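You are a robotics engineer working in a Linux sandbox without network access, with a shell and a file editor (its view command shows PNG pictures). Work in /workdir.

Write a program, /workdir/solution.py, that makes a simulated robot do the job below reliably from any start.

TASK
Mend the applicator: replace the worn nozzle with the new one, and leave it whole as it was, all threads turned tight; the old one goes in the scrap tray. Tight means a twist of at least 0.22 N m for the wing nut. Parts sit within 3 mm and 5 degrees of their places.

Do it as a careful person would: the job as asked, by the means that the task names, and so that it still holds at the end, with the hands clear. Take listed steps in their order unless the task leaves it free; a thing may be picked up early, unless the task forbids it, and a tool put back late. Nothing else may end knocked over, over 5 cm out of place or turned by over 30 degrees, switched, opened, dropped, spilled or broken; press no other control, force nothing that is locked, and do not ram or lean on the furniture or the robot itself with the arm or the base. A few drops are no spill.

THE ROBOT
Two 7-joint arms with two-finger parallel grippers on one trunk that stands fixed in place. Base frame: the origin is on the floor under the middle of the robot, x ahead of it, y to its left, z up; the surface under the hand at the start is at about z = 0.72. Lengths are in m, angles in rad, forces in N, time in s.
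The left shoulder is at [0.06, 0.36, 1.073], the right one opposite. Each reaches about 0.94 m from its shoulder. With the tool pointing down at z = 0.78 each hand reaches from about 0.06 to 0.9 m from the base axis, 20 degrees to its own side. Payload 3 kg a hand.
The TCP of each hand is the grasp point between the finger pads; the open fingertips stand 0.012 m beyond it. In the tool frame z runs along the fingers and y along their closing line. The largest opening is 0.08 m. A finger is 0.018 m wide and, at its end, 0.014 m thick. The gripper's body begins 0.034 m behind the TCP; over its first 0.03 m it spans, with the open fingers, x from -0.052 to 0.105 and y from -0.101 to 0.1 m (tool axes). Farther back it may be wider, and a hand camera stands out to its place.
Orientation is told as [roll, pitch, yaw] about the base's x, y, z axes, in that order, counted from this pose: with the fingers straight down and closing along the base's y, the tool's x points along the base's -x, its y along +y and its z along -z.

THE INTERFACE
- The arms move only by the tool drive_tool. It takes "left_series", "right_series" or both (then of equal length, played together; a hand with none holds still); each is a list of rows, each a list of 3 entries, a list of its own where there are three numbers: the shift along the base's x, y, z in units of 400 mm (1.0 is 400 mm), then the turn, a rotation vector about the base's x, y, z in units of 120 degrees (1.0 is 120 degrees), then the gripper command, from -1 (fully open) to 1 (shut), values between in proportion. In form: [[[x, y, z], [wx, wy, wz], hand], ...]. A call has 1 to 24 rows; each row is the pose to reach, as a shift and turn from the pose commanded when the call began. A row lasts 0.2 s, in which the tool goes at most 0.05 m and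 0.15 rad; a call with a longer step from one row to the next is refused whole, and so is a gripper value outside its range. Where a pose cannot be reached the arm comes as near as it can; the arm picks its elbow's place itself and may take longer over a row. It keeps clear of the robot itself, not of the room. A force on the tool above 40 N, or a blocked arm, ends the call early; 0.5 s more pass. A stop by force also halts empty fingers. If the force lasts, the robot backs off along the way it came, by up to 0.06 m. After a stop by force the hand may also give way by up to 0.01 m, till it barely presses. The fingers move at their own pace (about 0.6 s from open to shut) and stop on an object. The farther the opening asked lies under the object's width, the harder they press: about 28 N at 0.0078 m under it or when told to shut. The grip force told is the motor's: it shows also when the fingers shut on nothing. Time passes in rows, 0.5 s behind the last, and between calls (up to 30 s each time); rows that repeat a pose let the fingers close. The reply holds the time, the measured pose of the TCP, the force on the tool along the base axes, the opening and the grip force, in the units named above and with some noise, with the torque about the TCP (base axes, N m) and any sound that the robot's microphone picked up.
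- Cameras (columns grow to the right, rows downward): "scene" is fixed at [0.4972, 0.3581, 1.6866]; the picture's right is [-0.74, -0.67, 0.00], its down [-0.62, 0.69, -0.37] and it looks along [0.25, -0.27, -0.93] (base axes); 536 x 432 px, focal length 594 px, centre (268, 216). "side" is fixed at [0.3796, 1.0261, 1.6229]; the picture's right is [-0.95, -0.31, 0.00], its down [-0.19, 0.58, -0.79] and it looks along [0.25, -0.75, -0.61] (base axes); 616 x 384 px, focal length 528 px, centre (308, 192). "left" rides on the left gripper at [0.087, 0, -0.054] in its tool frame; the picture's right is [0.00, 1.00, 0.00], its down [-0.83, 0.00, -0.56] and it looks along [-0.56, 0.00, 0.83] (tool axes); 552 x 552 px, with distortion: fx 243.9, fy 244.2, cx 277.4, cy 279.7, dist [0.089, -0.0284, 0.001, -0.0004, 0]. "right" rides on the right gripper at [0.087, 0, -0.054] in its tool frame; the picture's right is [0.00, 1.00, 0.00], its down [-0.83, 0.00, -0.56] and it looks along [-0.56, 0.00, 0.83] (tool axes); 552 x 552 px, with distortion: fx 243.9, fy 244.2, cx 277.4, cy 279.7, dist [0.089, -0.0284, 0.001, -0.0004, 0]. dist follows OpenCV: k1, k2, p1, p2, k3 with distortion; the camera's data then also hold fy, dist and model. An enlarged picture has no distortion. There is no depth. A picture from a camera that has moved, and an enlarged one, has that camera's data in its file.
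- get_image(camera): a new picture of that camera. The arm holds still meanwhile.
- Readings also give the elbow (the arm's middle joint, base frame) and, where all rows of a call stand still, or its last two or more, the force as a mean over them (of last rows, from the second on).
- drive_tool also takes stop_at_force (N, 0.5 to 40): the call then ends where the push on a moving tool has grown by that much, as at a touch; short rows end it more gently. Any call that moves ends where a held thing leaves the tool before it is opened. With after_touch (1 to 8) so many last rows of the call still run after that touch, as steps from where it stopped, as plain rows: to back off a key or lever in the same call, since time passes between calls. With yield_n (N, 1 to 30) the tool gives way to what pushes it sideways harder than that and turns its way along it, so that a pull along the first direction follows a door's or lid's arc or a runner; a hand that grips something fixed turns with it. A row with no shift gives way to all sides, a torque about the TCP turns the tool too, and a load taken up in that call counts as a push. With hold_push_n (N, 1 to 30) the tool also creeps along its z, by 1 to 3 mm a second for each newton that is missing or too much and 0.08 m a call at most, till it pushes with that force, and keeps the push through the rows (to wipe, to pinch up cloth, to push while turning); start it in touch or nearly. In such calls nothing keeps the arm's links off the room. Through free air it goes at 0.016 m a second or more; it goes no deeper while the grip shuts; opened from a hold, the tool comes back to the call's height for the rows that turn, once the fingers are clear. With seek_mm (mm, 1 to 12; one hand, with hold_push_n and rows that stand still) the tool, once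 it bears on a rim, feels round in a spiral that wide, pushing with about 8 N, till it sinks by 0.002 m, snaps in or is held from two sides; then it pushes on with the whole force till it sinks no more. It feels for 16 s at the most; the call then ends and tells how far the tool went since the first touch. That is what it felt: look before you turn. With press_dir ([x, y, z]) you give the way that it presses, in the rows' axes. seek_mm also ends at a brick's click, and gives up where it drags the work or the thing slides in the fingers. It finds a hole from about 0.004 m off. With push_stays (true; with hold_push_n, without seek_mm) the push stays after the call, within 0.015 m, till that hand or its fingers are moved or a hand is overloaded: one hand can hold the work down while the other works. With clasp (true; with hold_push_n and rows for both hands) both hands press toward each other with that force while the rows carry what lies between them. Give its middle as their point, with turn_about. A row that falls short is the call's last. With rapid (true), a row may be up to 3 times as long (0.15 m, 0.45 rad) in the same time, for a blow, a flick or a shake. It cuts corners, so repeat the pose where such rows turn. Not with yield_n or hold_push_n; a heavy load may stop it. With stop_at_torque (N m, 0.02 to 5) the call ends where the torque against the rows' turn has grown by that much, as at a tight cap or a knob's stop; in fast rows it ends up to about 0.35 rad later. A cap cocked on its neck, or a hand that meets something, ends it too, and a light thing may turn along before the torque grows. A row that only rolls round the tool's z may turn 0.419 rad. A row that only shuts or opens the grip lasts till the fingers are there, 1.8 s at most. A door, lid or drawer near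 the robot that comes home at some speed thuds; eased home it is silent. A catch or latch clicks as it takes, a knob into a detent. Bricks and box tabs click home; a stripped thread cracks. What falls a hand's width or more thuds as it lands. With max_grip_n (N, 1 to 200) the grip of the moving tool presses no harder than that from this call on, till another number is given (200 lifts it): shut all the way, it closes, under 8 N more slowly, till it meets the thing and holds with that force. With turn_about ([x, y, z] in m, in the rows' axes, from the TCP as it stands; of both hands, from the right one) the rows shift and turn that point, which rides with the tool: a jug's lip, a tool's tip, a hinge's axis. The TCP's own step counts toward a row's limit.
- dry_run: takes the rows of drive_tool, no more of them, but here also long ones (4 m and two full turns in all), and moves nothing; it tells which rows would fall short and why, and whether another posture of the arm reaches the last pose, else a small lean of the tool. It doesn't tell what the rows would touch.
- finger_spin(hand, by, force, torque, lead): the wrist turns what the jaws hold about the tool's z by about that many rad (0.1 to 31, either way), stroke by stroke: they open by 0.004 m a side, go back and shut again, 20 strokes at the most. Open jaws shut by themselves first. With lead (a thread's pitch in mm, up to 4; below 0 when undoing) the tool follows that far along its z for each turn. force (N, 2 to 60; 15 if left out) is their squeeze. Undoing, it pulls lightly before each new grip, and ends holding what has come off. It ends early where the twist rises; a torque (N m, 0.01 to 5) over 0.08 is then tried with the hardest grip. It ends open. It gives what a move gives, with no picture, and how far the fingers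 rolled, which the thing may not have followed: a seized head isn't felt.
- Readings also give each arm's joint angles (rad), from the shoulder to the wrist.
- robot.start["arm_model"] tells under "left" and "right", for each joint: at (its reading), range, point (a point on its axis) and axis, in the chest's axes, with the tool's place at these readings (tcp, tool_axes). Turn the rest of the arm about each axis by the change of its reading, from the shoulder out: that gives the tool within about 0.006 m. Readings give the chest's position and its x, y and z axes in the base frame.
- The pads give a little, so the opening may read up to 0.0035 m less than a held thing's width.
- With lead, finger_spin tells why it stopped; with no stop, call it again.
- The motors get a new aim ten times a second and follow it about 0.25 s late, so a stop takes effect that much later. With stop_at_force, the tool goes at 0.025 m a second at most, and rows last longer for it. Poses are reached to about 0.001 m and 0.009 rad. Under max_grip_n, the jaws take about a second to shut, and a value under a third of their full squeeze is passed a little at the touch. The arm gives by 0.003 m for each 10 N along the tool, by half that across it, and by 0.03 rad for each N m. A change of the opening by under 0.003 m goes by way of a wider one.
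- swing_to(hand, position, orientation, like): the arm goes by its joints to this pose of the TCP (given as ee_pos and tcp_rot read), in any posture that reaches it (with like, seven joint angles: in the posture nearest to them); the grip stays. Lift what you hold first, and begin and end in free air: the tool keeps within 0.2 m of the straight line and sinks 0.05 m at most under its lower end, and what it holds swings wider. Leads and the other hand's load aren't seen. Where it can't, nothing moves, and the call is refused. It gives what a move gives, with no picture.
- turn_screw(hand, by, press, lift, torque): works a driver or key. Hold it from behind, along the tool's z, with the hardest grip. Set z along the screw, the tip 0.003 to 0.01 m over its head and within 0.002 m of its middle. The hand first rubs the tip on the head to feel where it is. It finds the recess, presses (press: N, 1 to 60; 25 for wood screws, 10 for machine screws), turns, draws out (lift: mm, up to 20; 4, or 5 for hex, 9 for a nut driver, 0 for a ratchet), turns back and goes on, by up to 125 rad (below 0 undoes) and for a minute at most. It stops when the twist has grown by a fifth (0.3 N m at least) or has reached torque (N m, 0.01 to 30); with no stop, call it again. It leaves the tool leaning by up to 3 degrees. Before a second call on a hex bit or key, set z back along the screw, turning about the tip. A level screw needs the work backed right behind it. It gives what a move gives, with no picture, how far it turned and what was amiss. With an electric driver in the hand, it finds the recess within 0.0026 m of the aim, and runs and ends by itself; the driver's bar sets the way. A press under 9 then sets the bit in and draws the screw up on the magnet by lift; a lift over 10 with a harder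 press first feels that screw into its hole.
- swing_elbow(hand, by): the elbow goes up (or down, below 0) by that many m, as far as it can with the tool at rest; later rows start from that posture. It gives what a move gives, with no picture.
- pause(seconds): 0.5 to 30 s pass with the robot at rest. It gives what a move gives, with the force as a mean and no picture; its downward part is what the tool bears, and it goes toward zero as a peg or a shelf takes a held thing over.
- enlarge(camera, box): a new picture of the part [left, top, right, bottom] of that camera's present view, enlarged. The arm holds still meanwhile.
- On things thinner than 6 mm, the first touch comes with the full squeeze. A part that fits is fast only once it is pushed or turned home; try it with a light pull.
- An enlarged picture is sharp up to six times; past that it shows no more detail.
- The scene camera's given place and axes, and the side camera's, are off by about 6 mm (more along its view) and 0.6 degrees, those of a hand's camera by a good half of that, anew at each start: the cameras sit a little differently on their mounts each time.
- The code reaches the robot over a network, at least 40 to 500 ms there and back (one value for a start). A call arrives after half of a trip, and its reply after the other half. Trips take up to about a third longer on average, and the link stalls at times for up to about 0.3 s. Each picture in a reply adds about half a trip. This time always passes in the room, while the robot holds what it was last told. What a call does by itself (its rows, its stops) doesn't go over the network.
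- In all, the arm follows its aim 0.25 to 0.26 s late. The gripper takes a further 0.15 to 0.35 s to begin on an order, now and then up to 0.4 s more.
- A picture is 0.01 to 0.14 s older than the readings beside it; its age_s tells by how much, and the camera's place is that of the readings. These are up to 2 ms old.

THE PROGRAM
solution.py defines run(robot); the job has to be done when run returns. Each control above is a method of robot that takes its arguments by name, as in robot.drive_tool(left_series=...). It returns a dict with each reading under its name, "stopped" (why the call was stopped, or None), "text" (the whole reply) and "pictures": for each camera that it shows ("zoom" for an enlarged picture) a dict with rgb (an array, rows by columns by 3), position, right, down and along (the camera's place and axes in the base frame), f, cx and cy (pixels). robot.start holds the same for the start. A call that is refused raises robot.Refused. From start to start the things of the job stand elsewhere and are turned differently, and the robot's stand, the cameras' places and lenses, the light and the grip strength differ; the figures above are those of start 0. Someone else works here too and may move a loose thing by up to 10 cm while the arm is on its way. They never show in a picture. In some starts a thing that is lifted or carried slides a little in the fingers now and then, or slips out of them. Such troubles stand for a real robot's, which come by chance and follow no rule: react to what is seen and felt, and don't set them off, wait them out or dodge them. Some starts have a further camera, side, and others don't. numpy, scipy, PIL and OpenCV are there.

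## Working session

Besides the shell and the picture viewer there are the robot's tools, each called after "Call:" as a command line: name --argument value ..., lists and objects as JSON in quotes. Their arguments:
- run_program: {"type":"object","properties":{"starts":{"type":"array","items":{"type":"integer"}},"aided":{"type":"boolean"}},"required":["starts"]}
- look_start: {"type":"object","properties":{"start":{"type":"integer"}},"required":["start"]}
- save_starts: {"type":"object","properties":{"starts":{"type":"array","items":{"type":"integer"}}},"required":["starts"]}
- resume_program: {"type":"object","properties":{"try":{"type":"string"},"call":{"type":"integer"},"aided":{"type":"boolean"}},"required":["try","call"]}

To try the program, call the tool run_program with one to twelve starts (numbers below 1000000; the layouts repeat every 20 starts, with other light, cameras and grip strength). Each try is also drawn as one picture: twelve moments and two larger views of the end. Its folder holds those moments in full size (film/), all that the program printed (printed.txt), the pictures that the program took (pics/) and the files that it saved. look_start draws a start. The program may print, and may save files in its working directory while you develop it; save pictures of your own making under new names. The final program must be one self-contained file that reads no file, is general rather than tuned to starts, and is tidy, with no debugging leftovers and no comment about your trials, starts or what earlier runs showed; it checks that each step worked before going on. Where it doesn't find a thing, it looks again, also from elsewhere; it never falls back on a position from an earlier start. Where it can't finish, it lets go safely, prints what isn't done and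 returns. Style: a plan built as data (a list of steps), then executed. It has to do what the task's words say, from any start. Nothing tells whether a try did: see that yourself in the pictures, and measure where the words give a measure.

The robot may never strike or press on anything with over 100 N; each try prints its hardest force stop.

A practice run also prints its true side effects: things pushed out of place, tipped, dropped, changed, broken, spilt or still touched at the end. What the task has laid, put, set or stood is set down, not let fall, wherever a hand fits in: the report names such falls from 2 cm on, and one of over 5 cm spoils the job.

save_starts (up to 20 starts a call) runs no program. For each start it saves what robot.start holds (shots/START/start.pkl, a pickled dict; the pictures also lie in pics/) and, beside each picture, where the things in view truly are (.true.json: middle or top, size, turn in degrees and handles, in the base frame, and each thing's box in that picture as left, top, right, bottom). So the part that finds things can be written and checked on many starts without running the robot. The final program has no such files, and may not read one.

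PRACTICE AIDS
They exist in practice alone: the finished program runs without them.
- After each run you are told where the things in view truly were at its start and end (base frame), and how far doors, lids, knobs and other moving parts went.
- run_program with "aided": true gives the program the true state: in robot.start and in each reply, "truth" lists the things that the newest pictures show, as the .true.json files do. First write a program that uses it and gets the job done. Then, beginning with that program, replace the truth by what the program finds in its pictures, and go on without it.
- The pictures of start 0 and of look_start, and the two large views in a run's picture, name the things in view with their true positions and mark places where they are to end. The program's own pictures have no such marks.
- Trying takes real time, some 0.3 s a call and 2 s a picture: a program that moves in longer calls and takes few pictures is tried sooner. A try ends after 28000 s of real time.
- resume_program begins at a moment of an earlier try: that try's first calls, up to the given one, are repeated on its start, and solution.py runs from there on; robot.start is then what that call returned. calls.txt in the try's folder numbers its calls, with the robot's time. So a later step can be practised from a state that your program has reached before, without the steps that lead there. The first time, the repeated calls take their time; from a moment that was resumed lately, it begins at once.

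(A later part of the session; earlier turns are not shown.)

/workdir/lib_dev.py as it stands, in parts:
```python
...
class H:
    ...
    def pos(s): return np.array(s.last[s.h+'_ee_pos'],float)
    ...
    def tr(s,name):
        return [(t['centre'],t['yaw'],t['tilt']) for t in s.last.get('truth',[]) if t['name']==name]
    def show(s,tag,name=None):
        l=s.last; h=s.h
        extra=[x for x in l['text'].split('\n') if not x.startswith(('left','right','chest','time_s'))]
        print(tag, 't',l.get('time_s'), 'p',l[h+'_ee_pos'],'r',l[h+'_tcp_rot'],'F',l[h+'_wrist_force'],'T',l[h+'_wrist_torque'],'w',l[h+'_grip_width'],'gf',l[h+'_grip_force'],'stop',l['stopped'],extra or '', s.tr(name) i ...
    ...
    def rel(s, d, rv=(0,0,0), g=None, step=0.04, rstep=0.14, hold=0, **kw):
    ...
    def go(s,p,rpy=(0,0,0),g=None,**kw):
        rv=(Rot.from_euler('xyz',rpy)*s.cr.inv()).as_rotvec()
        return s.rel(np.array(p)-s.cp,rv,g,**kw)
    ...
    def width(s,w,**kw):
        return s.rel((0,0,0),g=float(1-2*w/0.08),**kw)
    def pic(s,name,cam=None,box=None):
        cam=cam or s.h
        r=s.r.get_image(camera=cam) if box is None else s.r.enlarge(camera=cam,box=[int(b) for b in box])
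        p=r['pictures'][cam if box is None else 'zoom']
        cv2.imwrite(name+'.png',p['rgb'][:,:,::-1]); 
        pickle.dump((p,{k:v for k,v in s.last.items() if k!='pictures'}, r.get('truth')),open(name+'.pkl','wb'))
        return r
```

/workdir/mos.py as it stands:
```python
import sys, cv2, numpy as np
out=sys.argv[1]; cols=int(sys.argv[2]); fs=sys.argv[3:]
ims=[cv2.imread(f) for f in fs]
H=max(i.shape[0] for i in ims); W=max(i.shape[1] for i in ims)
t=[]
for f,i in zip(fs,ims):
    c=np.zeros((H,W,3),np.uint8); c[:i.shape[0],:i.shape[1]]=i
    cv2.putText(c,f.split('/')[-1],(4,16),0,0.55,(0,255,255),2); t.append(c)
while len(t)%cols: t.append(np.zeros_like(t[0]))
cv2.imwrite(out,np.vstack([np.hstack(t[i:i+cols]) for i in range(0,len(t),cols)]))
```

```bash
cd /workdir; R=$(ls -d runs/* | tail -1); cat $R/printed.txt | cut -c1-260
```

```text
above t 3.1 p [0.734, 0.3059, 0.8998] r [-0.004, 0.0, -1.576] F [0.3, 0.0, 0.0] T [-0.01, 0.0, 0.01] w 0.0438 gf 0.0 stop None  
hold t 4.4 p [0.7336, 0.3058, 0.8995] r [-0.002, -0.002, -1.572] F [0.1, 0.6, -0.4] T [0.03, 0.0, 0.01] w 0.0438 gf 0.1 stop None  
above2 t 5.5 p [0.7357, 0.3065, 0.846] r [-0.002, -0.002, -1.572] F [-0.4, 0.0, 0.8] T [-0.01, -0.05, 0.01] w 0.0438 gf 0.1 stop None  
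hold t 6.8 p [0.7356, 0.3069, 0.8455] r [-0.002, -0.002, -1.572] F [1.1, -0.1, -0.3] T [-0.01, 0.0, 0.02] w 0.0438 gf 0.1 stop None  
  fine t 7.9 p [0.7348, 0.306, 0.8444] r [-0.002, -0.002, -1.572] F [-0.6, 0.0, 0.1] T [0.01, -0.04, 0.01] w 0.0438 gf 0.0 stop None  
  fine t 9.1 p [0.7348, 0.306, 0.8446] r [0.005, 0.005, -1.573] F [0.4, -0.1, -1.0] T [0.01, -0.06, -0.01] w 0.0438 gf 0.1 stop None  
  fine t 10.1 p [0.7347, 0.306, 0.8455] r [-0.002, -0.002, -1.564] F [-0.4, -0.4, -0.4] T [0.01, -0.01, 0.01] w 0.0438 gf 0.0 stop None  
down t 11.9 p [0.7356, 0.3067, 0.8187] r [-0.004, -0.002, -1.572] F [0.1, -0.4, 0.0] T [0.03, 0.0, -0.01] w 0.0438 gf 0.0 stop None  
  fine t 13.0 p [0.7345, 0.3062, 0.8198] r [0.004, 0.005, -1.573] F [-0.4, 1.0, -0.7] T [0.01, 0.03, 0.03] w 0.0438 gf 0.0 stop None  
  fine t 14.2 p [0.7357, 0.3052, 0.8181] r [-0.004, -0.002, -1.572] F [-0.2, -0.7, 0.6] T [-0.02, -0.02, -0.02] w 0.0438 gf 0.1 stop None  
shut t 15.9 p [0.7354, 0.3052, 0.8181] r [-0.003, -0.002, -1.565] F [-2.3, -0.4, 0.2] T [0.01, -0.01, -0.03] w 0.0175 gf 28.3 stop None  [([0.735, 0.306, 0.813], -90.0, 0), ([0.735, 0.194, 0.813], -90.0, 0)]
turn0.0 t 18.9 p [0.7353, 0.3056, 0.8182] r [0.0, -0.005, -0.784] F [-0.8, -0.2, 0.3] T [0.01, -0.02, -0.03] w 0.0162 gf 27.9 stop None  [([0.735, 0.306, 0.813], -68.0, 0), ([0.735, 0.194, 0.813], -90.0, 0)]
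turn0.1 t 21.2 p [0.7353, 0.3056, 0.8183] r [0.002, -0.007, 0.005] F [3.2, 1.0, -0.1] T [-0.02, 0.02, 0.01] w 0.0162 gf 28.6 stop None  [([0.735, 0.306, 0.813], -23.0, 0), ([0.735, 0.194, 0.813], -90.0, 0)]
turn0.2 t 23.5 p [0.7353, 0.3056, 0.8185] r [0.002, -0.007, 0.792] F [1.5, 1.3, 0.0] T [0.03, 0.03, 0.0] w 0.0162 gf 27.7 stop None  [([0.735, 0.306, 0.813], 22.0, 0), ([0.735, 0.194, 0.813], -90.0, 0)]
turn0.3 t 25.8 p [0.7353, 0.3056, 0.8186] r [0.002, -0.005, 1.581] F [0.3, 3.2, 0.9] T [0.02, 0.01, -0.01] w 0.0162 gf 27.9 stop None  [([0.735, 0.306, 0.813], 67.0, 0), ([0.735, 0.194, 0.813], -90.0, 0)]
open t 26.9 p [0.7348, 0.3045, 0.8186] r [0.002, -0.005, 1.573] F [-0.5, 0.0, -0.4] T [0.01, 0.01, 0.01] w 0.0443 gf 0.0 stop None  [([0.735, 0.306, 0.813], 67.0, 0), ([0.735, 0.194, 0.813], -90.0, 0)]
down t 32.0 p [0.7352, 0.3057, 0.8192] r [0.002, -0.003, -1.574] F [0.5, 0.0, 0.2] T [0.02, -0.03, 0.0] w 0.0443 gf 0.1 stop None  
  fine t 33.1 p [0.7349, 0.306, 0.8186] r [-0.003, 0.004, -1.565] F [0.2, 0.5, 0.7] T [0.04, 0.01, 0.0] w 0.0443 gf 0.0 stop None  
  fine t 34.2 p [0.735, 0.3062, 0.8196] r [0.002, -0.003, -1.574] F [0.5, 0.4, 0.5] T [-0.01, -0.01, 0.0] w 0.0443 gf 0.0 stop None  
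shut t 35.9 p [0.7351, 0.3062, 0.8196] r [0.002, -0.002, -1.574] F [1.3, 0.6, -0.7] T [0.04, -0.01, 0.02] w 0.0161 gf 28.4 stop None  [([0.735, 0.306, 0.813], 67.0, 0), ([0.735, 0.194, 0.813], -90.0, 0)]
turn1.0 t 38.2 p [0.7348, 0.306, 0.8197] r [0.002, -0.002, -0.791] F [0.7, -1.2, 1.3] T [0.02, 0.03, 0.03] w 0.0161 gf 27.8 stop None  [([0.735, 0.306, 0.814], 112.0, 0), ([0.735, 0.194, 0.813], -90.0, 0)]
turn1.1 t 40.5 p [0.7347, 0.3057, 0.8199] r [0.001, -0.002, -0.001] F [-1.6, -2.4, 2.6] T [0.0, 0.0, 0.02] w 0.0161 gf 27.9 stop None  [([0.735, 0.306, 0.814], 157.0, 0), ([0.735, 0.194, 0.813], -90.0, 0)]
turn1.2 t 42.9 p [0.735, 0.3055, 0.8201] r [0.003, -0.002, 0.78] F [0.3, 0.5, 3.7] T [0.02, 0.06, -0.01] w 0.0161 gf 28.1 stop None  [([0.735, 0.306, 0.814], -158.0, 0), ([0.735, 0.194, 0.813], -90.0, 0)]
turn1.3 t 45.2 p [0.7353, 0.3054, 0.8203] r [0.002, 0.0, 1.572] F [-0.2, -3.3, 3.4] T [0.02, 0.02, -0.01] w 0.0161 gf 28.2 stop None  [([0.735, 0.306, 0.814], -112.0, 0), ([0.735, 0.194, 0.813], -90.0, 0)]
open t 47.1 p [0.7353, 0.3054, 0.8202] r [0.002, -0.002, 1.572] F [0.5, 0.1, -0.2] T [0.01, -0.02, -0.02] w 0.0446 gf 0.0 stop None  [([0.735, 0.306, 0.814], -112.0, 0), ([0.735, 0.194, 0.813], -90.0, 0)]
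down t 52.1 p [0.7351, 0.3058, 0.8195] r [0.002, 0.001, -1.571] F [0.3, -0.6, 0.9] T [-0.03, 0.02, -0.03] w 0.0446 gf 0.1 stop None  
  fine t 53.3 p [0.7349, 0.3059, 0.8204] r [0.002, 0.001, -1.571] F [0.0, 0.4, -0.2] T [0.02, 0.01, -0.01] w 0.0446 gf 0.0 stop None  
  fine t 54.4 p [0.735, 0.3059, 0.8202] r [-0.005, -0.005, -1.571] F [0.3, 0.0, -0.3] T [0.0, 0.0, -0.02] w 0.0446 gf 0.0 stop None  
shut t 56.4 p [0.7351, 0.3059, 0.8203] r [-0.005, -0.005, -1.571] F [1.0, 0.7, 0.4] T [-0.04, -0.02, 0.01] w 0.0163 gf 27.8 stop None  [([0.735, 0.306, 0.814], -112.0, 0), ([0.735, 0.194, 0.813], -90.0, 0)]
turn2.0 t 58.6 p [0.735, 0.3059, 0.8205] r [-0.005, -0.005, -0.782] F [0.1, -2.8, 3.3] T [0.01, 0.04, -0.03] w 0.0163 gf 27.5 stop None  [([0.735, 0.306, 0.814], -67.0, 0), ([0.735, 0.194, 0.813], -90.0, 0)]
turn2.1 t 61.0 p [0.735, 0.3058, 0.8206] r [-0.005, -0.005, 0.002] F [-0.4, -2.9, 2.8] T [0.03, 0.01, -0.01] w 0.0163 gf 28.3 stop None  [([0.735, 0.306, 0.814], -22.0, 0), ([0.735, 0.194, 0.813], -90.0, 0)]
turn2.2 t 63.3 p [0.735, 0.3057, 0.8208] r [-0.005, -0.005, 0.789] F [2.4, -2.4, 1.9] T [0.02, 0.02, 0.0] w 0.0163 gf 28.3 stop None  [([0.735, 0.306, 0.815], 23.0, 0), ([0.735, 0.194, 0.813], -90.0, 0)]
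turn2.3 t 65.6 p [0.7351, 0.3057, 0.8209] r [-0.004, -0.005, 1.571] F [0.2, -0.4, 2.9] T [-0.02, 0.01, 0.02] w 0.0163 gf 28.1 stop None  [([0.735, 0.306, 0.815], 67.0, 0), ([0.735, 0.194, 0.813], -90.0, 0)]
open t 66.9 p [0.7351, 0.3057, 0.8196] r [-0.005, -0.005, 1.571] F [1.2, -0.1, -0.2] T [-0.04, 0.01, -0.02] w 0.0445 gf 0.0 stop None  [([0.735, 0.306, 0.815], 68.0, 0), ([0.735, 0.194, 0.813], -90.0, 0)]
down t 71.9 p [0.7346, 0.3065, 0.8199] r [-0.002, 0.0, -1.572] F [0.2, 0.3, 0.3] T [0.01, 0.02, 0.02] w 0.0445 gf 0.1 stop None  
  fine t 73.0 p [0.7356, 0.3057, 0.8224] r [-0.002, -0.002, -1.572] F [0.6, -0.1, 0.7] T [-0.02, 0.0, -0.02] w 0.0445 gf 0.0 stop None  
  fine t 74.1 p [0.7354, 0.3058, 0.8208] r [-0.002, 0.0, -1.572] F [0.9, -1.4, -0.5] T [-0.01, 0.01, 0.01] w 0.0445 gf 0.0 stop None  
shut t 75.7 p [0.7352, 0.3058, 0.8211] r [0.003, 0.004, -1.572] F [-0.3, 0.8, 0.9] T [-0.01, 0.04, 0.03] w 0.0166 gf 27.9 stop None  [([0.735, 0.306, 0.815], 68.0, 0), ([0.735, 0.194, 0.813], -90.0, 0)]
turn3.0 t 78.0 p [0.7352, 0.3057, 0.8213] r [0.003, 0.003, -0.784] F [0.1, -0.5, 0.5] T [0.02, 0.02, -0.03] w 0.0166 gf 27.7 stop None  [([0.735, 0.306, 0.815], 113.0, 0), ([0.735, 0.194, 0.813], -90.0, 0)]
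turn3.1 t 80.3 p [0.7349, 0.3058, 0.8215] r [0.002, 0.002, 0.002] F [2.1, -3.1, 1.3] T [0.0, 0.06, -0.02] w 0.0166 gf 27.8 stop None  [([0.735, 0.306, 0.815], 158.0, 0), ([0.735, 0.194, 0.813], -90.0, 0)]
turn3.2 t 82.7 p [0.735, 0.3058, 0.8217] r [0.002, 0.003, 0.789] F [-0.1, -0.9, 2.2] T [0.02, 0.03, -0.06] w 0.0166 gf 28.4 stop None  [([0.735, 0.306, 0.815], -157.0, 0), ([0.735, 0.194, 0.813], -90.0, 0)]
turn3.3 t 85.0 p [0.735, 0.3058, 0.8219] r [0.002, 0.004, 1.576] F [2.4, -2.0, 2.4] T [0.0, 0.01, 0.0] w 0.0166 gf 27.4 stop None  [([0.735, 0.306, 0.815], -112.0, 0), ([0.735, 0.194, 0.813], -90.0, 0)]
open t 86.8 p [0.7349, 0.3058, 0.8217] r [0.002, 0.004, 1.576] F [0.6, -0.8, 0.3] T [0.02, -0.01, 0.02] w 0.0444 gf 0.0 stop None  [([0.735, 0.306, 0.815], -112.0, 0), ([0.735, 0.194, 0.813], -90.0, 0)]
down t 91.8 p [0.7354, 0.3063, 0.8205] r [0.003, 0.0, -1.571] F [-0.7, -0.9, 0.7] T [-0.01, 0.01, -0.02] w 0.0444 gf 0.1 stop None  
  fine t 92.9 p [0.7349, 0.3056, 0.8217] r [-0.002, -0.006, -1.571] F [-0.5, 0.3, -0.2] T [0.01, 0.02, 0.0] w 0.0444 gf 0.0 stop None  
  fine t 94.0 p [0.7348, 0.3061, 0.8215] r [-0.001, 0.007, -1.571] F [-0.2, -0.4, -0.6] T [0.01, 0.0, 0.03] w 0.0444 gf 0.1 stop None  
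shut t 95.7 p [0.7351, 0.306, 0.8215] r [-0.001, 0.007, -1.571] F [2.4, -0.1, 0.5] T [0.0, -0.02, 0.01] w 0.0165 gf 28.0 stop None  [([0.735, 0.306, 0.815], -112.0, 0), ([0.735, 0.194, 0.813], -90.0, 0)]
turn4.0 t 98.0 p [0.7349, 0.3059, 0.8216] r [-0.002, 0.007, -0.786] F [1.0, -1.0, 0.7] T [0.02, 0.02, 0.06] w 0.0165 gf 28.1 stop None  [([0.735, 0.306, 0.815], -67.0, 0), ([0.735, 0.194, 0.813], -90.0, 0)]
turn4.1 t 100.6 p [0.7348, 0.3057, 0.8218] r [-0.001, 0.005, 0.0] F [1.4, -1.9, 2.0] T [0.02, 0.02, 0.03] w 0.0165 gf 27.5 stop None  [([0.735, 0.306, 0.816], -22.0, 0), ([0.735, 0.194, 0.813], -90.0, 0)]
turn4.2 t 102.9 p [0.7349, 0.3055, 0.822] r [-0.003, 0.007, 0.788] F [2.3, -2.4, 3.9] T [0.0, 0.09, 0.01] w 0.0165 gf 28.1 stop None  [([0.735, 0.306, 0.816], 23.0, 0), ([0.735, 0.194, 0.813], -90.0, 0)]
turn4.3 t 105.2 p [0.7351, 0.3054, 0.8221] r [-0.002, 0.007, 1.569] F [2.4, -2.7, 2.6] T [0.03, 0.08, -0.03] w 0.0165 gf 28.1 stop None  [([0.735, 0.306, 0.816], 68.0, 0), ([0.735, 0.194, 0.813], -90.0, 0)]
open t 107.4 p [0.7351, 0.3054, 0.822] r [-0.002, 0.007, 1.569] F [0.4, 0.3, -0.9] T [0.02, -0.01, 0.02] w 0.0442 gf 0.0 stop None  [([0.735, 0.306, 0.816], 68.0, 0), ([0.735, 0.194, 0.813], -90.0, 0)]
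down t 112.5 p [0.7352, 0.3062, 0.8218] r [-0.002, 0.002, -1.569] F [0.1, -0.5, 0.0] T [-0.01, 0.01, -0.01] w 0.0442 gf 0.2 stop None  
  fine t 113.5 p [0.7346, 0.3055, 0.8232] r [-0.002, 0.002, -1.569] F [-0.3, 0.6, 0.4] T [-0.02, -0.02, 0.0] w 0.0442 gf 0.0 stop None  
  fine t 114.6 p [0.7352, 0.3062, 0.8208] r [0.005, -0.005, -1.578] F [0.4, -0.1, 0.7] T [-0.01, 0.01, 0.0] w 0.0442 gf 0.0 stop None  
shut t 116.3 p [0.7352, 0.3062, 0.8209] r [0.003, -0.005, -1.578] F [0.3, 0.4, 0.5] T [0.01, 0.01, 0.01] w 0.0167 gf 27.6 stop None  [([0.735, 0.306, 0.816], 68.0, 0), ([0.735, 0.194, 0.813], -90.0, 0)]
turn5.0 t 118.8 p [0.7348, 0.306, 0.821] r [0.003, -0.004, -0.789] F [-2.1, -1.7, 0.6] T [0.0, -0.02, -0.04] w 0.0167 gf 27.9 stop None  [([0.735, 0.306, 0.816], 113.0, 0), ([0.735, 0.194, 0.813], -90.0, 0)]
turn5.1 t 121.2 p [0.7346, 0.3058, 0.8215] r [0.004, -0.004, -0.004] F [-3.3, -2.0, 0.0] T [0.01, 0.0, -0.06] w 0.0167 gf 28.1 stop None  [([0.735, 0.306, 0.816], 158.0, 0), ([0.735, 0.194, 0.813], -90.0, 0)]
turn5.2 t 123.6 p [0.7348, 0.3054, 0.8216] r [0.005, -0.002, 0.783] F [-4.4, -1.5, 2.1] T [0.0, -0.03, -0.04] w 0.0167 gf 27.7 stop None  [([0.735, 0.306, 0.816], -157.0, 0), ([0.735, 0.194, 0.813], -90.0, 0)]
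turn5.3 t 125.9 p [0.7352, 0.3051, 0.8217] r [0.004, -0.002, 1.567] F [0.8, -2.0, 1.7] T [0.0, -0.01, 0.01] w 0.0167 gf 27.5 stop None  [([0.735, 0.306, 0.817], -112.0, 0), ([0.735, 0.194, 0.813], -90.0, 0)]
open t 127.2 p [0.735, 0.3058, 0.8205] r [0.004, -0.002, 1.567] F [0.0, 0.3, -0.5] T [-0.03, 0.01, 0.02] w 0.0444 gf 0.0 stop None  [([0.735, 0.306, 0.817], -112.0, 0), ([0.735, 0.194, 0.813], -90.0, 0)]
down t 132.2 p [0.7349, 0.3065, 0.8237] r [0.002, -0.005, -1.573] F [0.3, -0.2, -0.6] T [0.01, -0.01, 0.03] w 0.0444 gf 0.1 stop None  
  fine t 133.3 p [0.7352, 0.3053, 0.8228] r [-0.003, 0.002, -1.574] F [-0.4, -1.3, 0.2] T [-0.03, 0.0, 0.01] w 0.0444 gf 0.0 stop None  
  fine t 134.3 p [0.735, 0.3069, 0.8229] r [-0.003, 0.002, -1.564] F [0.3, 0.0, -0.1] T [-0.02, -0.02, 0.0] w 0.0444 gf 0.0 stop None  
shut t 136.2 p [0.7351, 0.307, 0.8228] r [-0.003, 0.002, -1.564] F [0.7, 0.8, -0.8] T [-0.04, -0.06, 0.01] w 0.0163 gf 28.0 stop None  [([0.735, 0.306, 0.817], -112.0, 0), ([0.735, 0.194, 0.813], -90.0, 0)]
turn6.0 t 138.5 p [0.7341, 0.3067, 0.8232] r [-0.002, 0.003, -0.778] F [-2.1, 1.8, 1.0] T [-0.03, -0.01, -0.03] w 0.0163 gf 27.6 stop None  [([0.735, 0.306, 0.817], -66.0, 0), ([0.735, 0.194, 0.813], -90.0, 0)]
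turn6.1 t 140.8 p [0.7336, 0.3056, 0.823] r [-0.002, 0.004, 0.002] F [-4.0, -0.9, 1.4] T [0.01, -0.1, -0.01] w 0.0163 gf 28.2 stop None  [([0.735, 0.306, 0.817], -22.0, 0), ([0.735, 0.194, 0.813], -90.0, 0)]
turn6.2 t 143.2 p [0.7343, 0.3048, 0.8236] r [0.0, 0.005, 0.789] F [-6.9, -3.1, 3.7] T [0.05, -0.05, 0.0] w 0.0163 gf 27.4 stop None  [([0.735, 0.306, 0.817], 23.0, 0), ([0.735, 0.194, 0.813], -90.0, 0)]
turn6.3 t 145.5 p [0.7351, 0.3044, 0.8237] r [0.0, 0.007, 1.574] F [1.4, -4.6, 0.0] T [0.04, 0.06, 0.01] w 0.0163 gf 28.2 stop None  [([0.735, 0.306, 0.817], 68.0, 0), ([0.735, 0.194, 0.813], -90.0, 0)]
open t 147.4 p [0.7351, 0.3044, 0.8238] r [0.0, 0.005, 1.574] F [0.0, 0.4, 0.1] T [0.0, 0.04, 0.0] w 0.0445 gf 0.0 stop None  [([0.735, 0.306, 0.817], 68.0, 0), ([0.735, 0.194, 0.813], -90.0, 0)]
down t 152.5 p [0.7347, 0.3065, 0.8237] r [0.005, 0.0, -1.573] F [0.4, 0.2, 0.0] T [-0.02, 0.0, -0.05] w 0.0445 gf 0.0 stop None  
  fine t 153.6 p [0.7348, 0.3067, 0.8227] r [-0.007, 0.002, -1.572] F [-0.3, 0.1, -0.8] T [0.01, -0.03, 0.0] w 0.0445 gf 0.1 stop None  
  fine t 154.7 p [0.7358, 0.3054, 0.8227] r [-0.002, -0.005, -1.564] F [0.2, 0.3, -0.6] T [-0.02, 0.02, -0.02] w 0.0445 gf 0.1 stop None  
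shut t 156.4 p [0.7351, 0.3058, 0.8227] r [0.002, 0.0, -1.571] F [-2.8, 1.6, 0.6] T [0.01, 0.03, -0.06] w 0.0162 gf 28.2 stop None  [([0.735, 0.306, 0.817], 68.0, 0), ([0.735, 0.194, 0.813], -90.0, 0)]
turn7.0 t 158.7 p [0.735, 0.3057, 0.8228] r [0.002, 0.001, -0.778] F [-4.2, 2.4, 1.0] T [0.03, -0.01, -0.05] w 0.0162 gf 28.1 stop None  [([0.735, 0.306, 0.817], 114.0, 0), ([0.735, 0.194, 0.813], -90.0, 0)]
turn7.1 t 161.1 p [0.735, 0.3056, 0.823] r [0.003, 0.002, 0.002] F [-5.8, 1.4, 2.4] T [-0.04, 0.02, 0.02] w 0.0163 gf 27.5 stop None  [([0.735, 0.306, 0.818], 158.0, 0), ([0.735, 0.194, 0.813], -90.0, 0)]
turn7.2 t 163.4 p [0.7351, 0.3055, 0.8231] r [0.004, -0.002, 0.789] F [-3.7, 3.0, 0.3] T [-0.04, 0.01, 0.0] w 0.0162 gf 27.7 stop None  [([0.735, 0.306, 0.818], -157.0, 0), ([0.735, 0.194, 0.813], -90.0, 0)]
turn7.3 t 165.7 p [0.7349, 0.3057, 0.8231] r [0.004, -0.002, 1.573] F [-4.4, 2.2, 2.8] T [-0.02, 0.03, -0.03] w 0.0162 gf 28.2 stop None  [([0.735, 0.306, 0.818], -112.0, 0), ([0.735, 0.194, 0.813], -90.0, 0)]
open t 167.4 p [0.7348, 0.3057, 0.8231] r [0.004, 0.0, 1.573] F [-0.4, 0.7, 0.8] T [-0.04, 0.0, -0.01] w 0.0444 gf 0.1 stop None  [([0.735, 0.306, 0.818], -112.0, 0), ([0.735, 0.194, 0.813], -90.0, 0)]
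```

```bash
cd /workdir; R=runs/003_start0; python3 mos.py view/m.png 2 $R/b0.png $R/b1.png $R/b1s.png $R/c7.png; tail -7 $R/calls.txt
```

```text
100 161.1 s drive_tool
101 163.4 s drive_tool
102 165.7 s drive_tool
103 167.4 s drive_tool
104 168.3 s drive_tool
105 170.7 s drive_tool
106 170.9 s get_image
```

View /workdir/view/m.png

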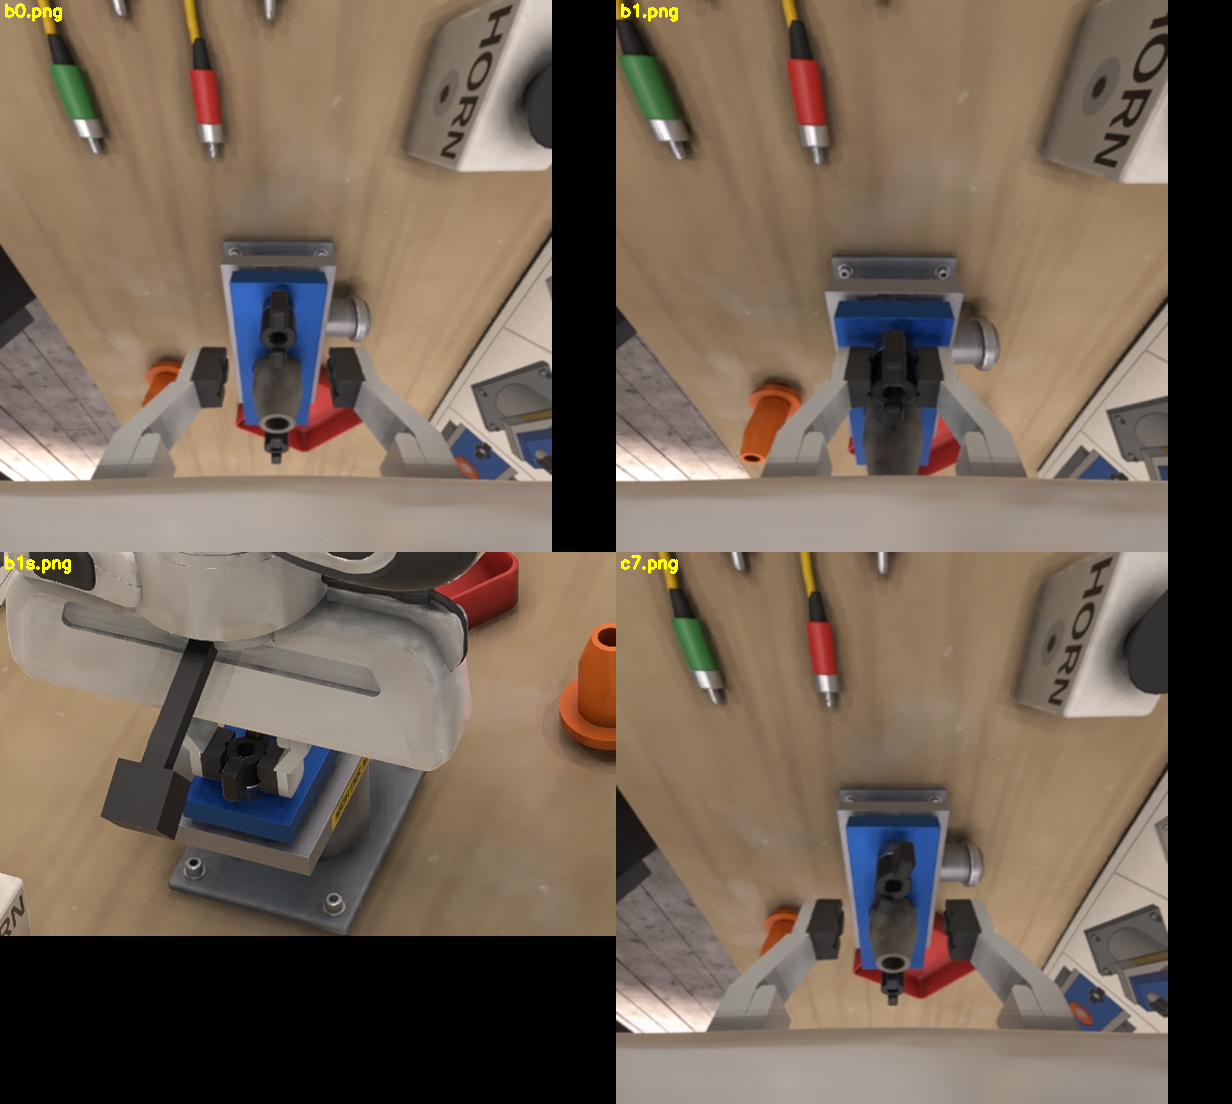

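```bash
cd /workdir; cat > exp3.py <<'EOF'
def run(robot):
    h=H(robot) if 'left_ee_pos' in robot.start else None
    if h is None:
        r=robot.pause(seconds=0.5); robot.start=r; h=H(robot)
    N=np.array([0.735,0.306,0.0]); Z=np.array([0,0,1.0]); P=np.pi
    z=0.824
    for k in range(24):
        h.go(N+Z*z,(0,0,-P/2),step=0.01,hold=1)
        h.width(0)
        h.rel((0,0,0.0008),(0,0,P),rstep=0.3,hold=0); 
        z0=h.pos()[2]
        h.rel((0,0,0.002),hold=2); h.show(f'pull{k} z0 {z0}','wing nut')
        if h.last['left_wrist_force'][2]>-2:
            h.rel((0,0,0.002),hold=2); h.show(f'pull2','wing nut')
            if h.last['left_wrist_force'][2]>-2: break
            h.rel((0,0,-0.002))
        h.rel((0,0,-0.002))
        h.width(0.044)
        z+=0.000625
        h.rel((0,0,0.03))
        h.rel((0,0,0),(0,0,-P),rstep=0.4)
    h.rel((0,0,0.03),step=0.005); h.show('lift','wing nut')
    h.pic('d0'); h.pic('d0s','side',(230,225,310,305)); h.pic('d0z',box=(200,250,350,430))
EOF
cat lib_dev.py exp3.py > solution.py
```

```text
(no output)
```

Call:
resume_program --try "runs/003_start0" --call 105 --aided true

```text
start 0: the program ran to its end; ended at 235 s after 41 calls; force stops 0; side effects: nz nut1 is still touched; picture: runs/004_start0/film.png
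truly, at the start (base frame, m): new nozzle middle [0.615, 0.142, 0.75], turned -66.0 degrees; clamp plate middle [0.735, 0.25, 0.794], turned -90.0 degrees; wing nut middle [0.735, 0.306, 0.813], turned -90.0 degrees; wing nut middle [0.735, 0.194, 0.813], turned -90.0 degrees; worn nozzle middle [0.735, 0.25, 0.803], turned -90.0 degrees; scrap top [0.768, 0.086, 0.724], turned 143.0 degrees; green plug middle [0.621, 0.395, 0.727], turned 1.0 degrees; blue plug middle [0.657, 0.455, 0.727], turned 1.0 degrees; red plug middle [0.693, 0.395, 0.727], turned 1.0 degrees; white plug middle [0.729, 0.455, 0.727], turned 1.0 degrees
truly, at the end (base frame, m): new nozzle middle [0.615, 0.142, 0.75], turned -66.0 degrees; clamp plate middle [0.735, 0.25, 0.794], turned -90.0 degrees; wing nut middle [0.736, 0.307, 0.855], turned 68.0 degrees; wing nut middle [0.735, 0.194, 0.813], turned -90.0 degrees; worn nozzle middle [0.735, 0.25, 0.804], turned -90.0 degrees; scrap top [0.768, 0.086, 0.724], turned 143.0 degrees; red plug middle [0.693, 0.395, 0.727], turned 1.0 degrees; green plug middle [0.621, 0.395, 0.727], turned 1.0 degrees; white plug middle [0.729, 0.455, 0.727], turned 1.0 degrees; blue plug middle [0.657, 0.455, 0.727], turned 1.0 degrees; scrap tray middle [0.768, 0.086, 0.735], turned 143.0 degrees; applicator leaflet middle [1.039, 0.161, 0.853], turned -89.0 degrees
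pull0 z0 0.8251 t 175.8 p [0.7351, 0.3061, 0.8251] r [-0.004, -0.002, 1.573] F [-0.2, -0.3, -8.2] T [0.0, 0.01, 0.1] w 0.0163 gf 28.4 stop None  [([0.735, 0.306, 0.818], 68.0, 0), ([0.735, 0.194, 0.813], -90.0, 0)]
pull1 z0 0.8259 t 188.7 p [0.7349, 0.3056, 0.8259] r [-0.005, -0.002, 1.574] F [0.7, 0.6, -5.2] T [0.02, -0.03, 0.03] w 0.0164 gf 28.2 stop None  [([0.735, 0.306, 0.819], -112.0, 0), ([0.735, 0.194, 0.813], -90.0, 0)]
pull2 z0 0.826 t 203.0 p [0.7352, 0.3052, 0.826] r [0.0, 0.0, 1.576] F [-1.1, -3.1, -8.1] T [0.04, -0.11, 0.01] w 0.0163 gf 27.4 stop None  [([0.735, 0.306, 0.82], 68.0, 0), ([0.735, 0.194, 0.813], -90.0, 0)]
pull3 z0 0.826 t 217.7 p [0.7351, 0.3062, 0.826] r [-0.005, 0.002, 1.576] F [0.7, 0.2, -5.2] T [0.03, -0.03, 0.06] w 0.0163 gf 27.9 stop None  [([0.735, 0.306, 0.82], -112.0, 0), ([0.735, 0.194, 0.813], -90.0, 0)]
pull4 z0 0.8283 t 230.6 p [0.735, 0.3058, 0.8297] r [-0.002, 0.004, 1.571] F [-0.5, 0.1, 0.6] T [0.0, 0.03, 0.04] w 0.0166 gf 27.6 stop None  [([0.735, 0.306, 0.824], 68.0, 0), ([0.735, 0.194, 0.813], -90.0, 0)]
pull2 t 231.9 p [0.735, 0.3054, 0.8316] r [-0.002, 0.004, 1.571] F [0.9, -0.4, -0.1] T [-0.03, -0.02, -0.02] w 0.0166 gf 28.4 stop None  [([0.735, 0.306, 0.826], 68.0, 0), ([0.735, 0.194, 0.813], -90.0, 0)]
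lift t 233.8 p [0.7357, 0.3057, 0.8609] r [-0.002, 0.004, 1.571] F [-0.6, -0.3, 0.1] T [-0.01, -0.02, 0.01] w 0.0166 gf 28.1 stop None  [([0.736, 0.307, 0.855], 68.0, 0), ([0.735, 0.194, 0.813], -90.0, 0)]
```

```bash
cd /workdir; R=$(ls -d runs/* | tail -1); cat $R/printed.txt | cut -c1-200;  python3 mos.py view/m.png 3 $R/d0.png $R/d0s.png $R/d0z.png; tail -3 $R/calls.txt
```

```text
pull0 z0 0.8251 t 175.8 p [0.7351, 0.3061, 0.8251] r [-0.004, -0.002, 1.573] F [-0.2, -0.3, -8.2] T [0.0, 0.01, 0.1] w 0.0163 gf 28.4 stop None  [([0.735, 0.306, 0.818], 68.0, 0), ([0.735, 0.194, 0.81
pull1 z0 0.8259 t 188.7 p [0.7349, 0.3056, 0.8259] r [-0.005, -0.002, 1.574] F [0.7, 0.6, -5.2] T [0.02, -0.03, 0.03] w 0.0164 gf 28.2 stop None  [([0.735, 0.306, 0.819], -112.0, 0), ([0.735, 0.194, 0
pull2 z0 0.826 t 203.0 p [0.7352, 0.3052, 0.826] r [0.0, 0.0, 1.576] F [-1.1, -3.1, -8.1] T [0.04, -0.11, 0.01] w 0.0163 gf 27.4 stop None  [([0.735, 0.306, 0.82], 68.0, 0), ([0.735, 0.194, 0.813], -9
pull3 z0 0.826 t 217.7 p [0.7351, 0.3062, 0.826] r [-0.005, 0.002, 1.576] F [0.7, 0.2, -5.2] T [0.03, -0.03, 0.06] w 0.0163 gf 27.9 stop None  [([0.735, 0.306, 0.82], -112.0, 0), ([0.735, 0.194, 0.813
pull4 z0 0.8283 t 230.6 p [0.735, 0.3058, 0.8297] r [-0.002, 0.004, 1.571] F [-0.5, 0.1, 0.6] T [0.0, 0.03, 0.04] w 0.0166 gf 27.6 stop None  [([0.735, 0.306, 0.824], 68.0, 0), ([0.735, 0.194, 0.813],
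pull2 t 231.9 p [0.735, 0.3054, 0.8316] r [-0.002, 0.004, 1.571] F [0.9, -0.4, -0.1] T [-0.03, -0.02, -0.02] w 0.0166 gf 28.4 stop None  [([0.735, 0.306, 0.826], 68.0, 0), ([0.735, 0.194, 0.813], -90.
lift t 233.8 p [0.7357, 0.3057, 0.8609] r [-0.002, 0.004, 1.571] F [-0.6, -0.3, 0.1] T [-0.01, -0.02, 0.01] w 0.0166 gf 28.1 stop None  [([0.736, 0.307, 0.855], 68.0, 0), ([0.735, 0.194, 0.813], -90.0
144 234.0 s get_image
145 234.4 s enlarge
146 234.7 s enlarge
```

View /workdir/view/m.png

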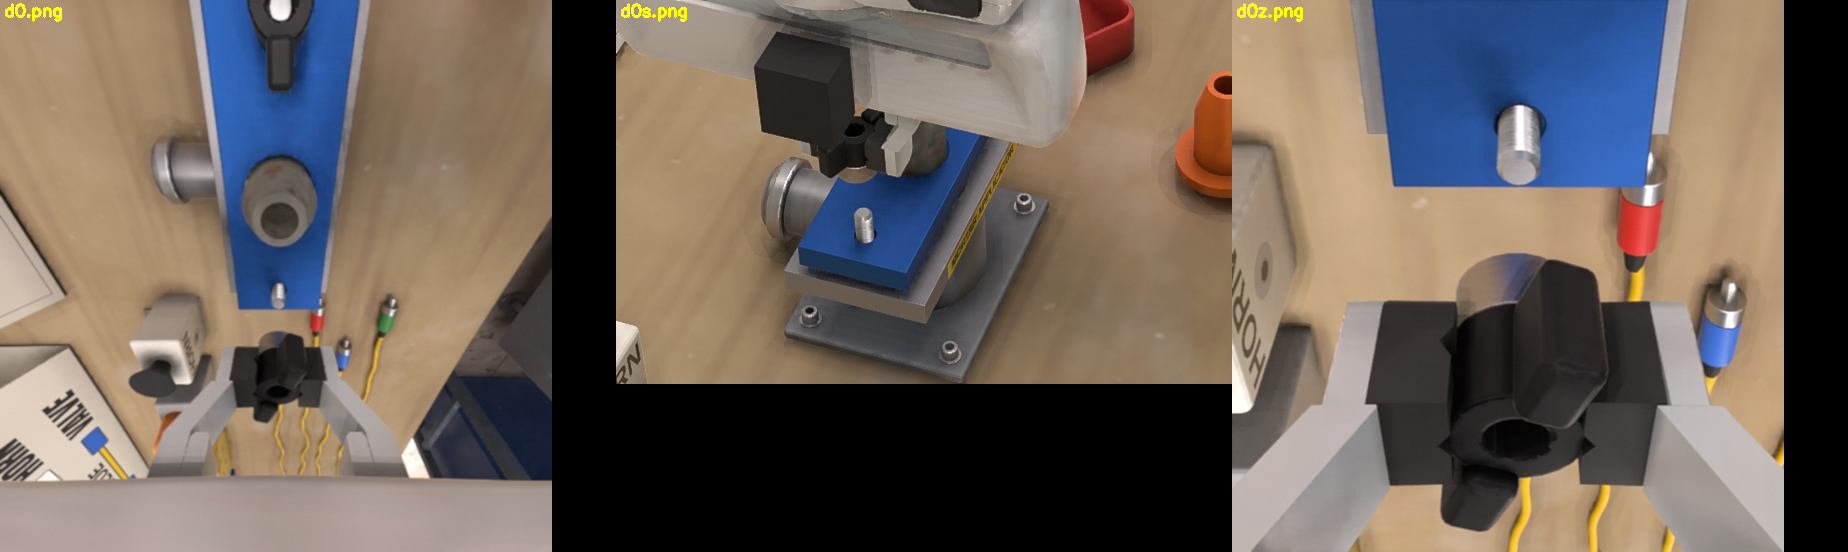

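```bash
cd /workdir; cat > exp4.py <<'EOF'
Z=np.array([0,0,1.0]); P=np.pi
def unscrew(h,N):
    z=0.819
    h.go(N+Z*0.86,(0,0,-P/2),g=-0.1)
    for k in range(24):
        h.go(N+Z*z,(0,0,-P/2),step=0.01,hold=1)
        h.width(0)
        h.rel((0,0,0.0008),(0,0,P),rstep=0.3,hold=0); 
        if k>9:
          h.rel((0,0,0.002),hold=2); h.show(f'pull{k}','wing nut')
          if h.last['left_wrist_force'][2]>-2:
            h.rel((0,0,0.002),hold=2); h.show(f'pull2','wing nut')
            if h.last['left_wrist_force'][2]>-2: break
            h.rel((0,0,-0.002))
          h.rel((0,0,-0.002))
        h.width(0.044)
        z+=0.000625
        h.rel((0,0,0.03))
        h.rel((0,0,0),(0,0,-P),rstep=0.4)
    h.rel((0,0,0.03),step=0.005); h.show('lift','wing nut')
def putnut(h,xy,tag):
    h.go((*xy,0.87),(0,0,0)); h.go((*xy,0.75),(0,0,0)); 
    h.rel((0,0,-0.02),step=0.002,stop_at_force=2); h.show('touch','wing nut')
    h.width(0.04); h.show('opened','wing nut'); h.rel((0,0,0.04)); h.pic(tag); h.show('up','wing nut'); h.rel((0,0,0.09))
def run(robot):
    h=H(robot)
    putnut(h,(0.59,0.30),'e0')
    unscrew(h,np.array([0.735,0.194,0]))
    putnut(h,(0.59,0.24),'e1')
    C=np.array([0.735,0.25,0])
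    h.go(C+Z*0.88,(0,0,0),g=-1); h.pic('e2'); h.pic('e2z',box=(150,180,410,400))
    h.go(C+Z*0.86,(0,0,-P/2),g=-0.75)
    h.go(C+Z*0.803,(0,0,-P/2),step=0.005,stop_at_force=4); h.show('at plate','clamp plate')
    h.width(0); h.show('grip','clamp plate'); h.pic('e3')
    for i in range(6):
        h.rel((0,0,0.008),step=0.002,hold=2); h.show('lift','clamp plate'); print(h.tr('worn nozzle'))
    h.pic('e4'); h.pic('e4s','side',(230,225,310,305))
    h.rel((0,0,0.03))
    h.go((0.60,0.0,0.88),(0,0,-P/2)); h.go((0.60,0.0,0.745),(0,0,-P/2)); h.pic('e5')
    h.rel((0,0,-0.02),step=0.002,stop_at_force=3); h.show('touch','clamp plate')
    h.width(0.072); h.show('opened','clamp plate'); h.rel((0,0,0.07)); h.pic('e6'); h.show('up','clamp plate'); h.rel((0,0,0.09))
    h.go(C+Z*0.88,(0,0,0),g=-0.5); h.pic('e7'); h.pic('e7z',box=(150,180,410,400)); h.pic('e7s','side',(230,225,310,305))
    h.go(C+Z*0.807,(0,0,0),step=0.005,stop_at_force=4); h.show('at nozzle','worn nozzle')
    h.width(0); h.show('grip','worn nozzle'); h.pic('e8')
    for i in range(3):
        h.rel((0,0,0.008),step=0.002,hold=2); h.show('lift','worn nozzle')
    h.rel((0,0,0.04)); h.pic('e9'); h.pic('e9s','side',(230,215,310,295))
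    h.go((0.768,0.086,0.87),(0,0,0)); h.go((0.768,0.086,0.775),(0,0,0)); 
    h.rel((0,0,-0.03),step=0.002,stop_at_force=3); h.show('touch','worn nozzle')
    h.width(0.06); h.rel((0,0,0.1)); h.pic('f0'); h.show('up','worn nozzle')
    h.go(C+Z*0.86,(0,0,0),g=-1); h.pic('f1'); h.pic('f1z',box=(150,180,410,400)); h.pic('f1s','side',(230,225,310,305))
    h.rel((0,0,0))
EOF
cat lib_dev.py exp4.py > solution.py
```

```text
(no output)
```

Call:
resume_program --try "runs/004_start0" --call 143 --aided true

```text
start 0: the program ran to its end; ended at 471 s after 145 calls; force stops 0; side effects: none; picture: runs/005_start0/film.png
truly, at the start (base frame, m): new nozzle middle [0.615, 0.142, 0.75], turned -66.0 degrees; clamp plate middle [0.735, 0.25, 0.794], turned -90.0 degrees; wing nut middle [0.735, 0.306, 0.813], turned -90.0 degrees; wing nut middle [0.735, 0.194, 0.813], turned -90.0 degrees; worn nozzle middle [0.735, 0.25, 0.803], turned -90.0 degrees; scrap top [0.768, 0.086, 0.724], turned 143.0 degrees; green plug middle [0.621, 0.395, 0.727], turned 1.0 degrees; blue plug middle [0.657, 0.455, 0.727], turned 1.0 degrees; red plug middle [0.693, 0.395, 0.727], turned 1.0 degrees; white plug middle [0.729, 0.455, 0.727], turned 1.0 degrees
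truly, at the end (base frame, m): new nozzle middle [0.615, 0.141, 0.751], turned -66.0 degrees; clamp plate middle [0.618, 0.031, 0.726], turned -90.0 degrees; wing nut middle [0.59, 0.301, 0.733], turned -22.0 degrees; wing nut middle [0.59, 0.24, 0.733], turned -22.0 degrees; worn nozzle middle [0.768, 0.086, 0.754], turned -90.0 degrees; scrap top [0.768, 0.086, 0.724], turned 143.0 degrees; red plug middle [0.693, 0.395, 0.727], turned 1.0 degrees; scrap tray middle [0.768, 0.086, 0.735], turned 143.0 degrees; green plug middle [0.621, 0.395, 0.727], turned 1.0 degrees; white plug middle [0.729, 0.455, 0.727], turned 1.0 degrees; blue plug middle [0.657, 0.455, 0.727], turned 1.0 degrees; applicator leaflet middle [1.039, 0.161, 0.853], turned -89.0 degrees
3] r [0.0, -0.001, -1.569] F [0.8, 0.3, -1.7] T [0.02, 0.01, -0.02] w 0.0518 gf 27.5 stop None  [([0.736, 0.249, 0.842], -90.0, 0)]
[([0.735, 0.249, 0.803], -90.0, 0)]
touch t 437.3 p [0.6181, 0.0315, 0.7351] r [0.0, 0.003, -1.569] F [0.7, -0.2, -1.0] T [0.01, 0.0, 0.0] w 0.0518 gf 28.1 stop stopped in row 7 (left hand): the force on the tool changed by as much as was asked; the commanded pose now lies on the row's line, as far along as the tool got ["stopped in row 7 (left hand): the force on the tool changed by as much as was asked; the commanded pose now lies on the row's line, as far along as the tool got"] [([0.618, 0.03, 0.726], -90.0, 0)]
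opened t 438.6 p [0.6176, 0.0322, 0.7348] r [0.0, 0.003, -1.569] F [-0.2, -0.4, 0.6] T [0.01, -0.02, 0.03] w 0.0718 gf 0.1 stop None  [([0.618, 0.031, 0.726], -90.0, 0)]
up t 439.7 p [0.6178, 0.0319, 0.8067] r [0.002, 0.003, -1.569] F [-0.3, 0.1, -0.9] T [0.02, 0.08, -0.01] w 0.0718 gf 0.0 stop None  [([0.618, 0.031, 0.726], -90.0, 0)]
at nozzle t 449.4 p [0.7346, 0.2495, 0.8064] r [-0.003, 0.004, -0.001] F [-0.3, 1.1, -0.2] T [0.01, -0.01, 0.03] w 0.0598 gf 0.0 stop None  [([0.735, 0.249, 0.803], -90.0, 0)]
grip t 451.0 p [0.7347, 0.2495, 0.8062] r [-0.003, 0.004, -0.001] F [0.1, -0.1, 1.0] T [-0.02, -0.01, -0.01] w 0.0314 gf 28.2 stop None  [([0.735, 0.25, 0.804], -90.0, 0)]
lift t 453.2 p [0.7347, 0.2495, 0.814] r [-0.003, 0.002, -0.001] F [-0.5, -0.1, -1.4] T [-0.03, -0.02, 0.02] w 0.0314 gf 28.1 stop None  [([0.735, 0.25, 0.811], -90.0, 0)]
lift t 455.1 p [0.7346, 0.2499, 0.8221] r [-0.003, 0.004, -0.001] F [0.0, -0.2, -0.4] T [-0.02, -0.01, 0.02] w 0.0314 gf 27.6 stop None  [([0.735, 0.25, 0.82], -90.0, 0)]
lift t 457.0 p [0.7347, 0.25, 0.8306] r [-0.003, 0.004, -0.001] F [0.4, -0.7, 0.1] T [0.01, 0.01, 0.02] w 0.0314 gf 28.0 stop None  [([0.735, 0.25, 0.828], -90.0, 0)]
touch t 464.4 p [0.7674, 0.0859, 0.7571] r [0.0, 0.002, 0.0] F [0.2, -0.7, 0.7] T [0.0, 0.01, -0.01] w 0.0314 gf 28.6 stop stopped in row 11 (left hand): the force on the tool changed by as much as was asked; the commanded pose now lies on the row's line, as far along as the tool got ["stopped in row 11 (left hand): the force on the tool changed by as much as was asked; the commanded pose now lies on the row's line, as far along as the tool got"] [([0.768, 0.086, 0.755], -90.0, 0)]
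up t 467.1 p [0.7675, 0.0873, 0.8559] r [0.0, 0.002, 0.0] F [1.0, 1.4, -0.1] T [-0.03, 0.01, -0.03] w 0.0605 gf 0.0 stop None  [([0.768, 0.086, 0.754], -90.0, 0)]
```

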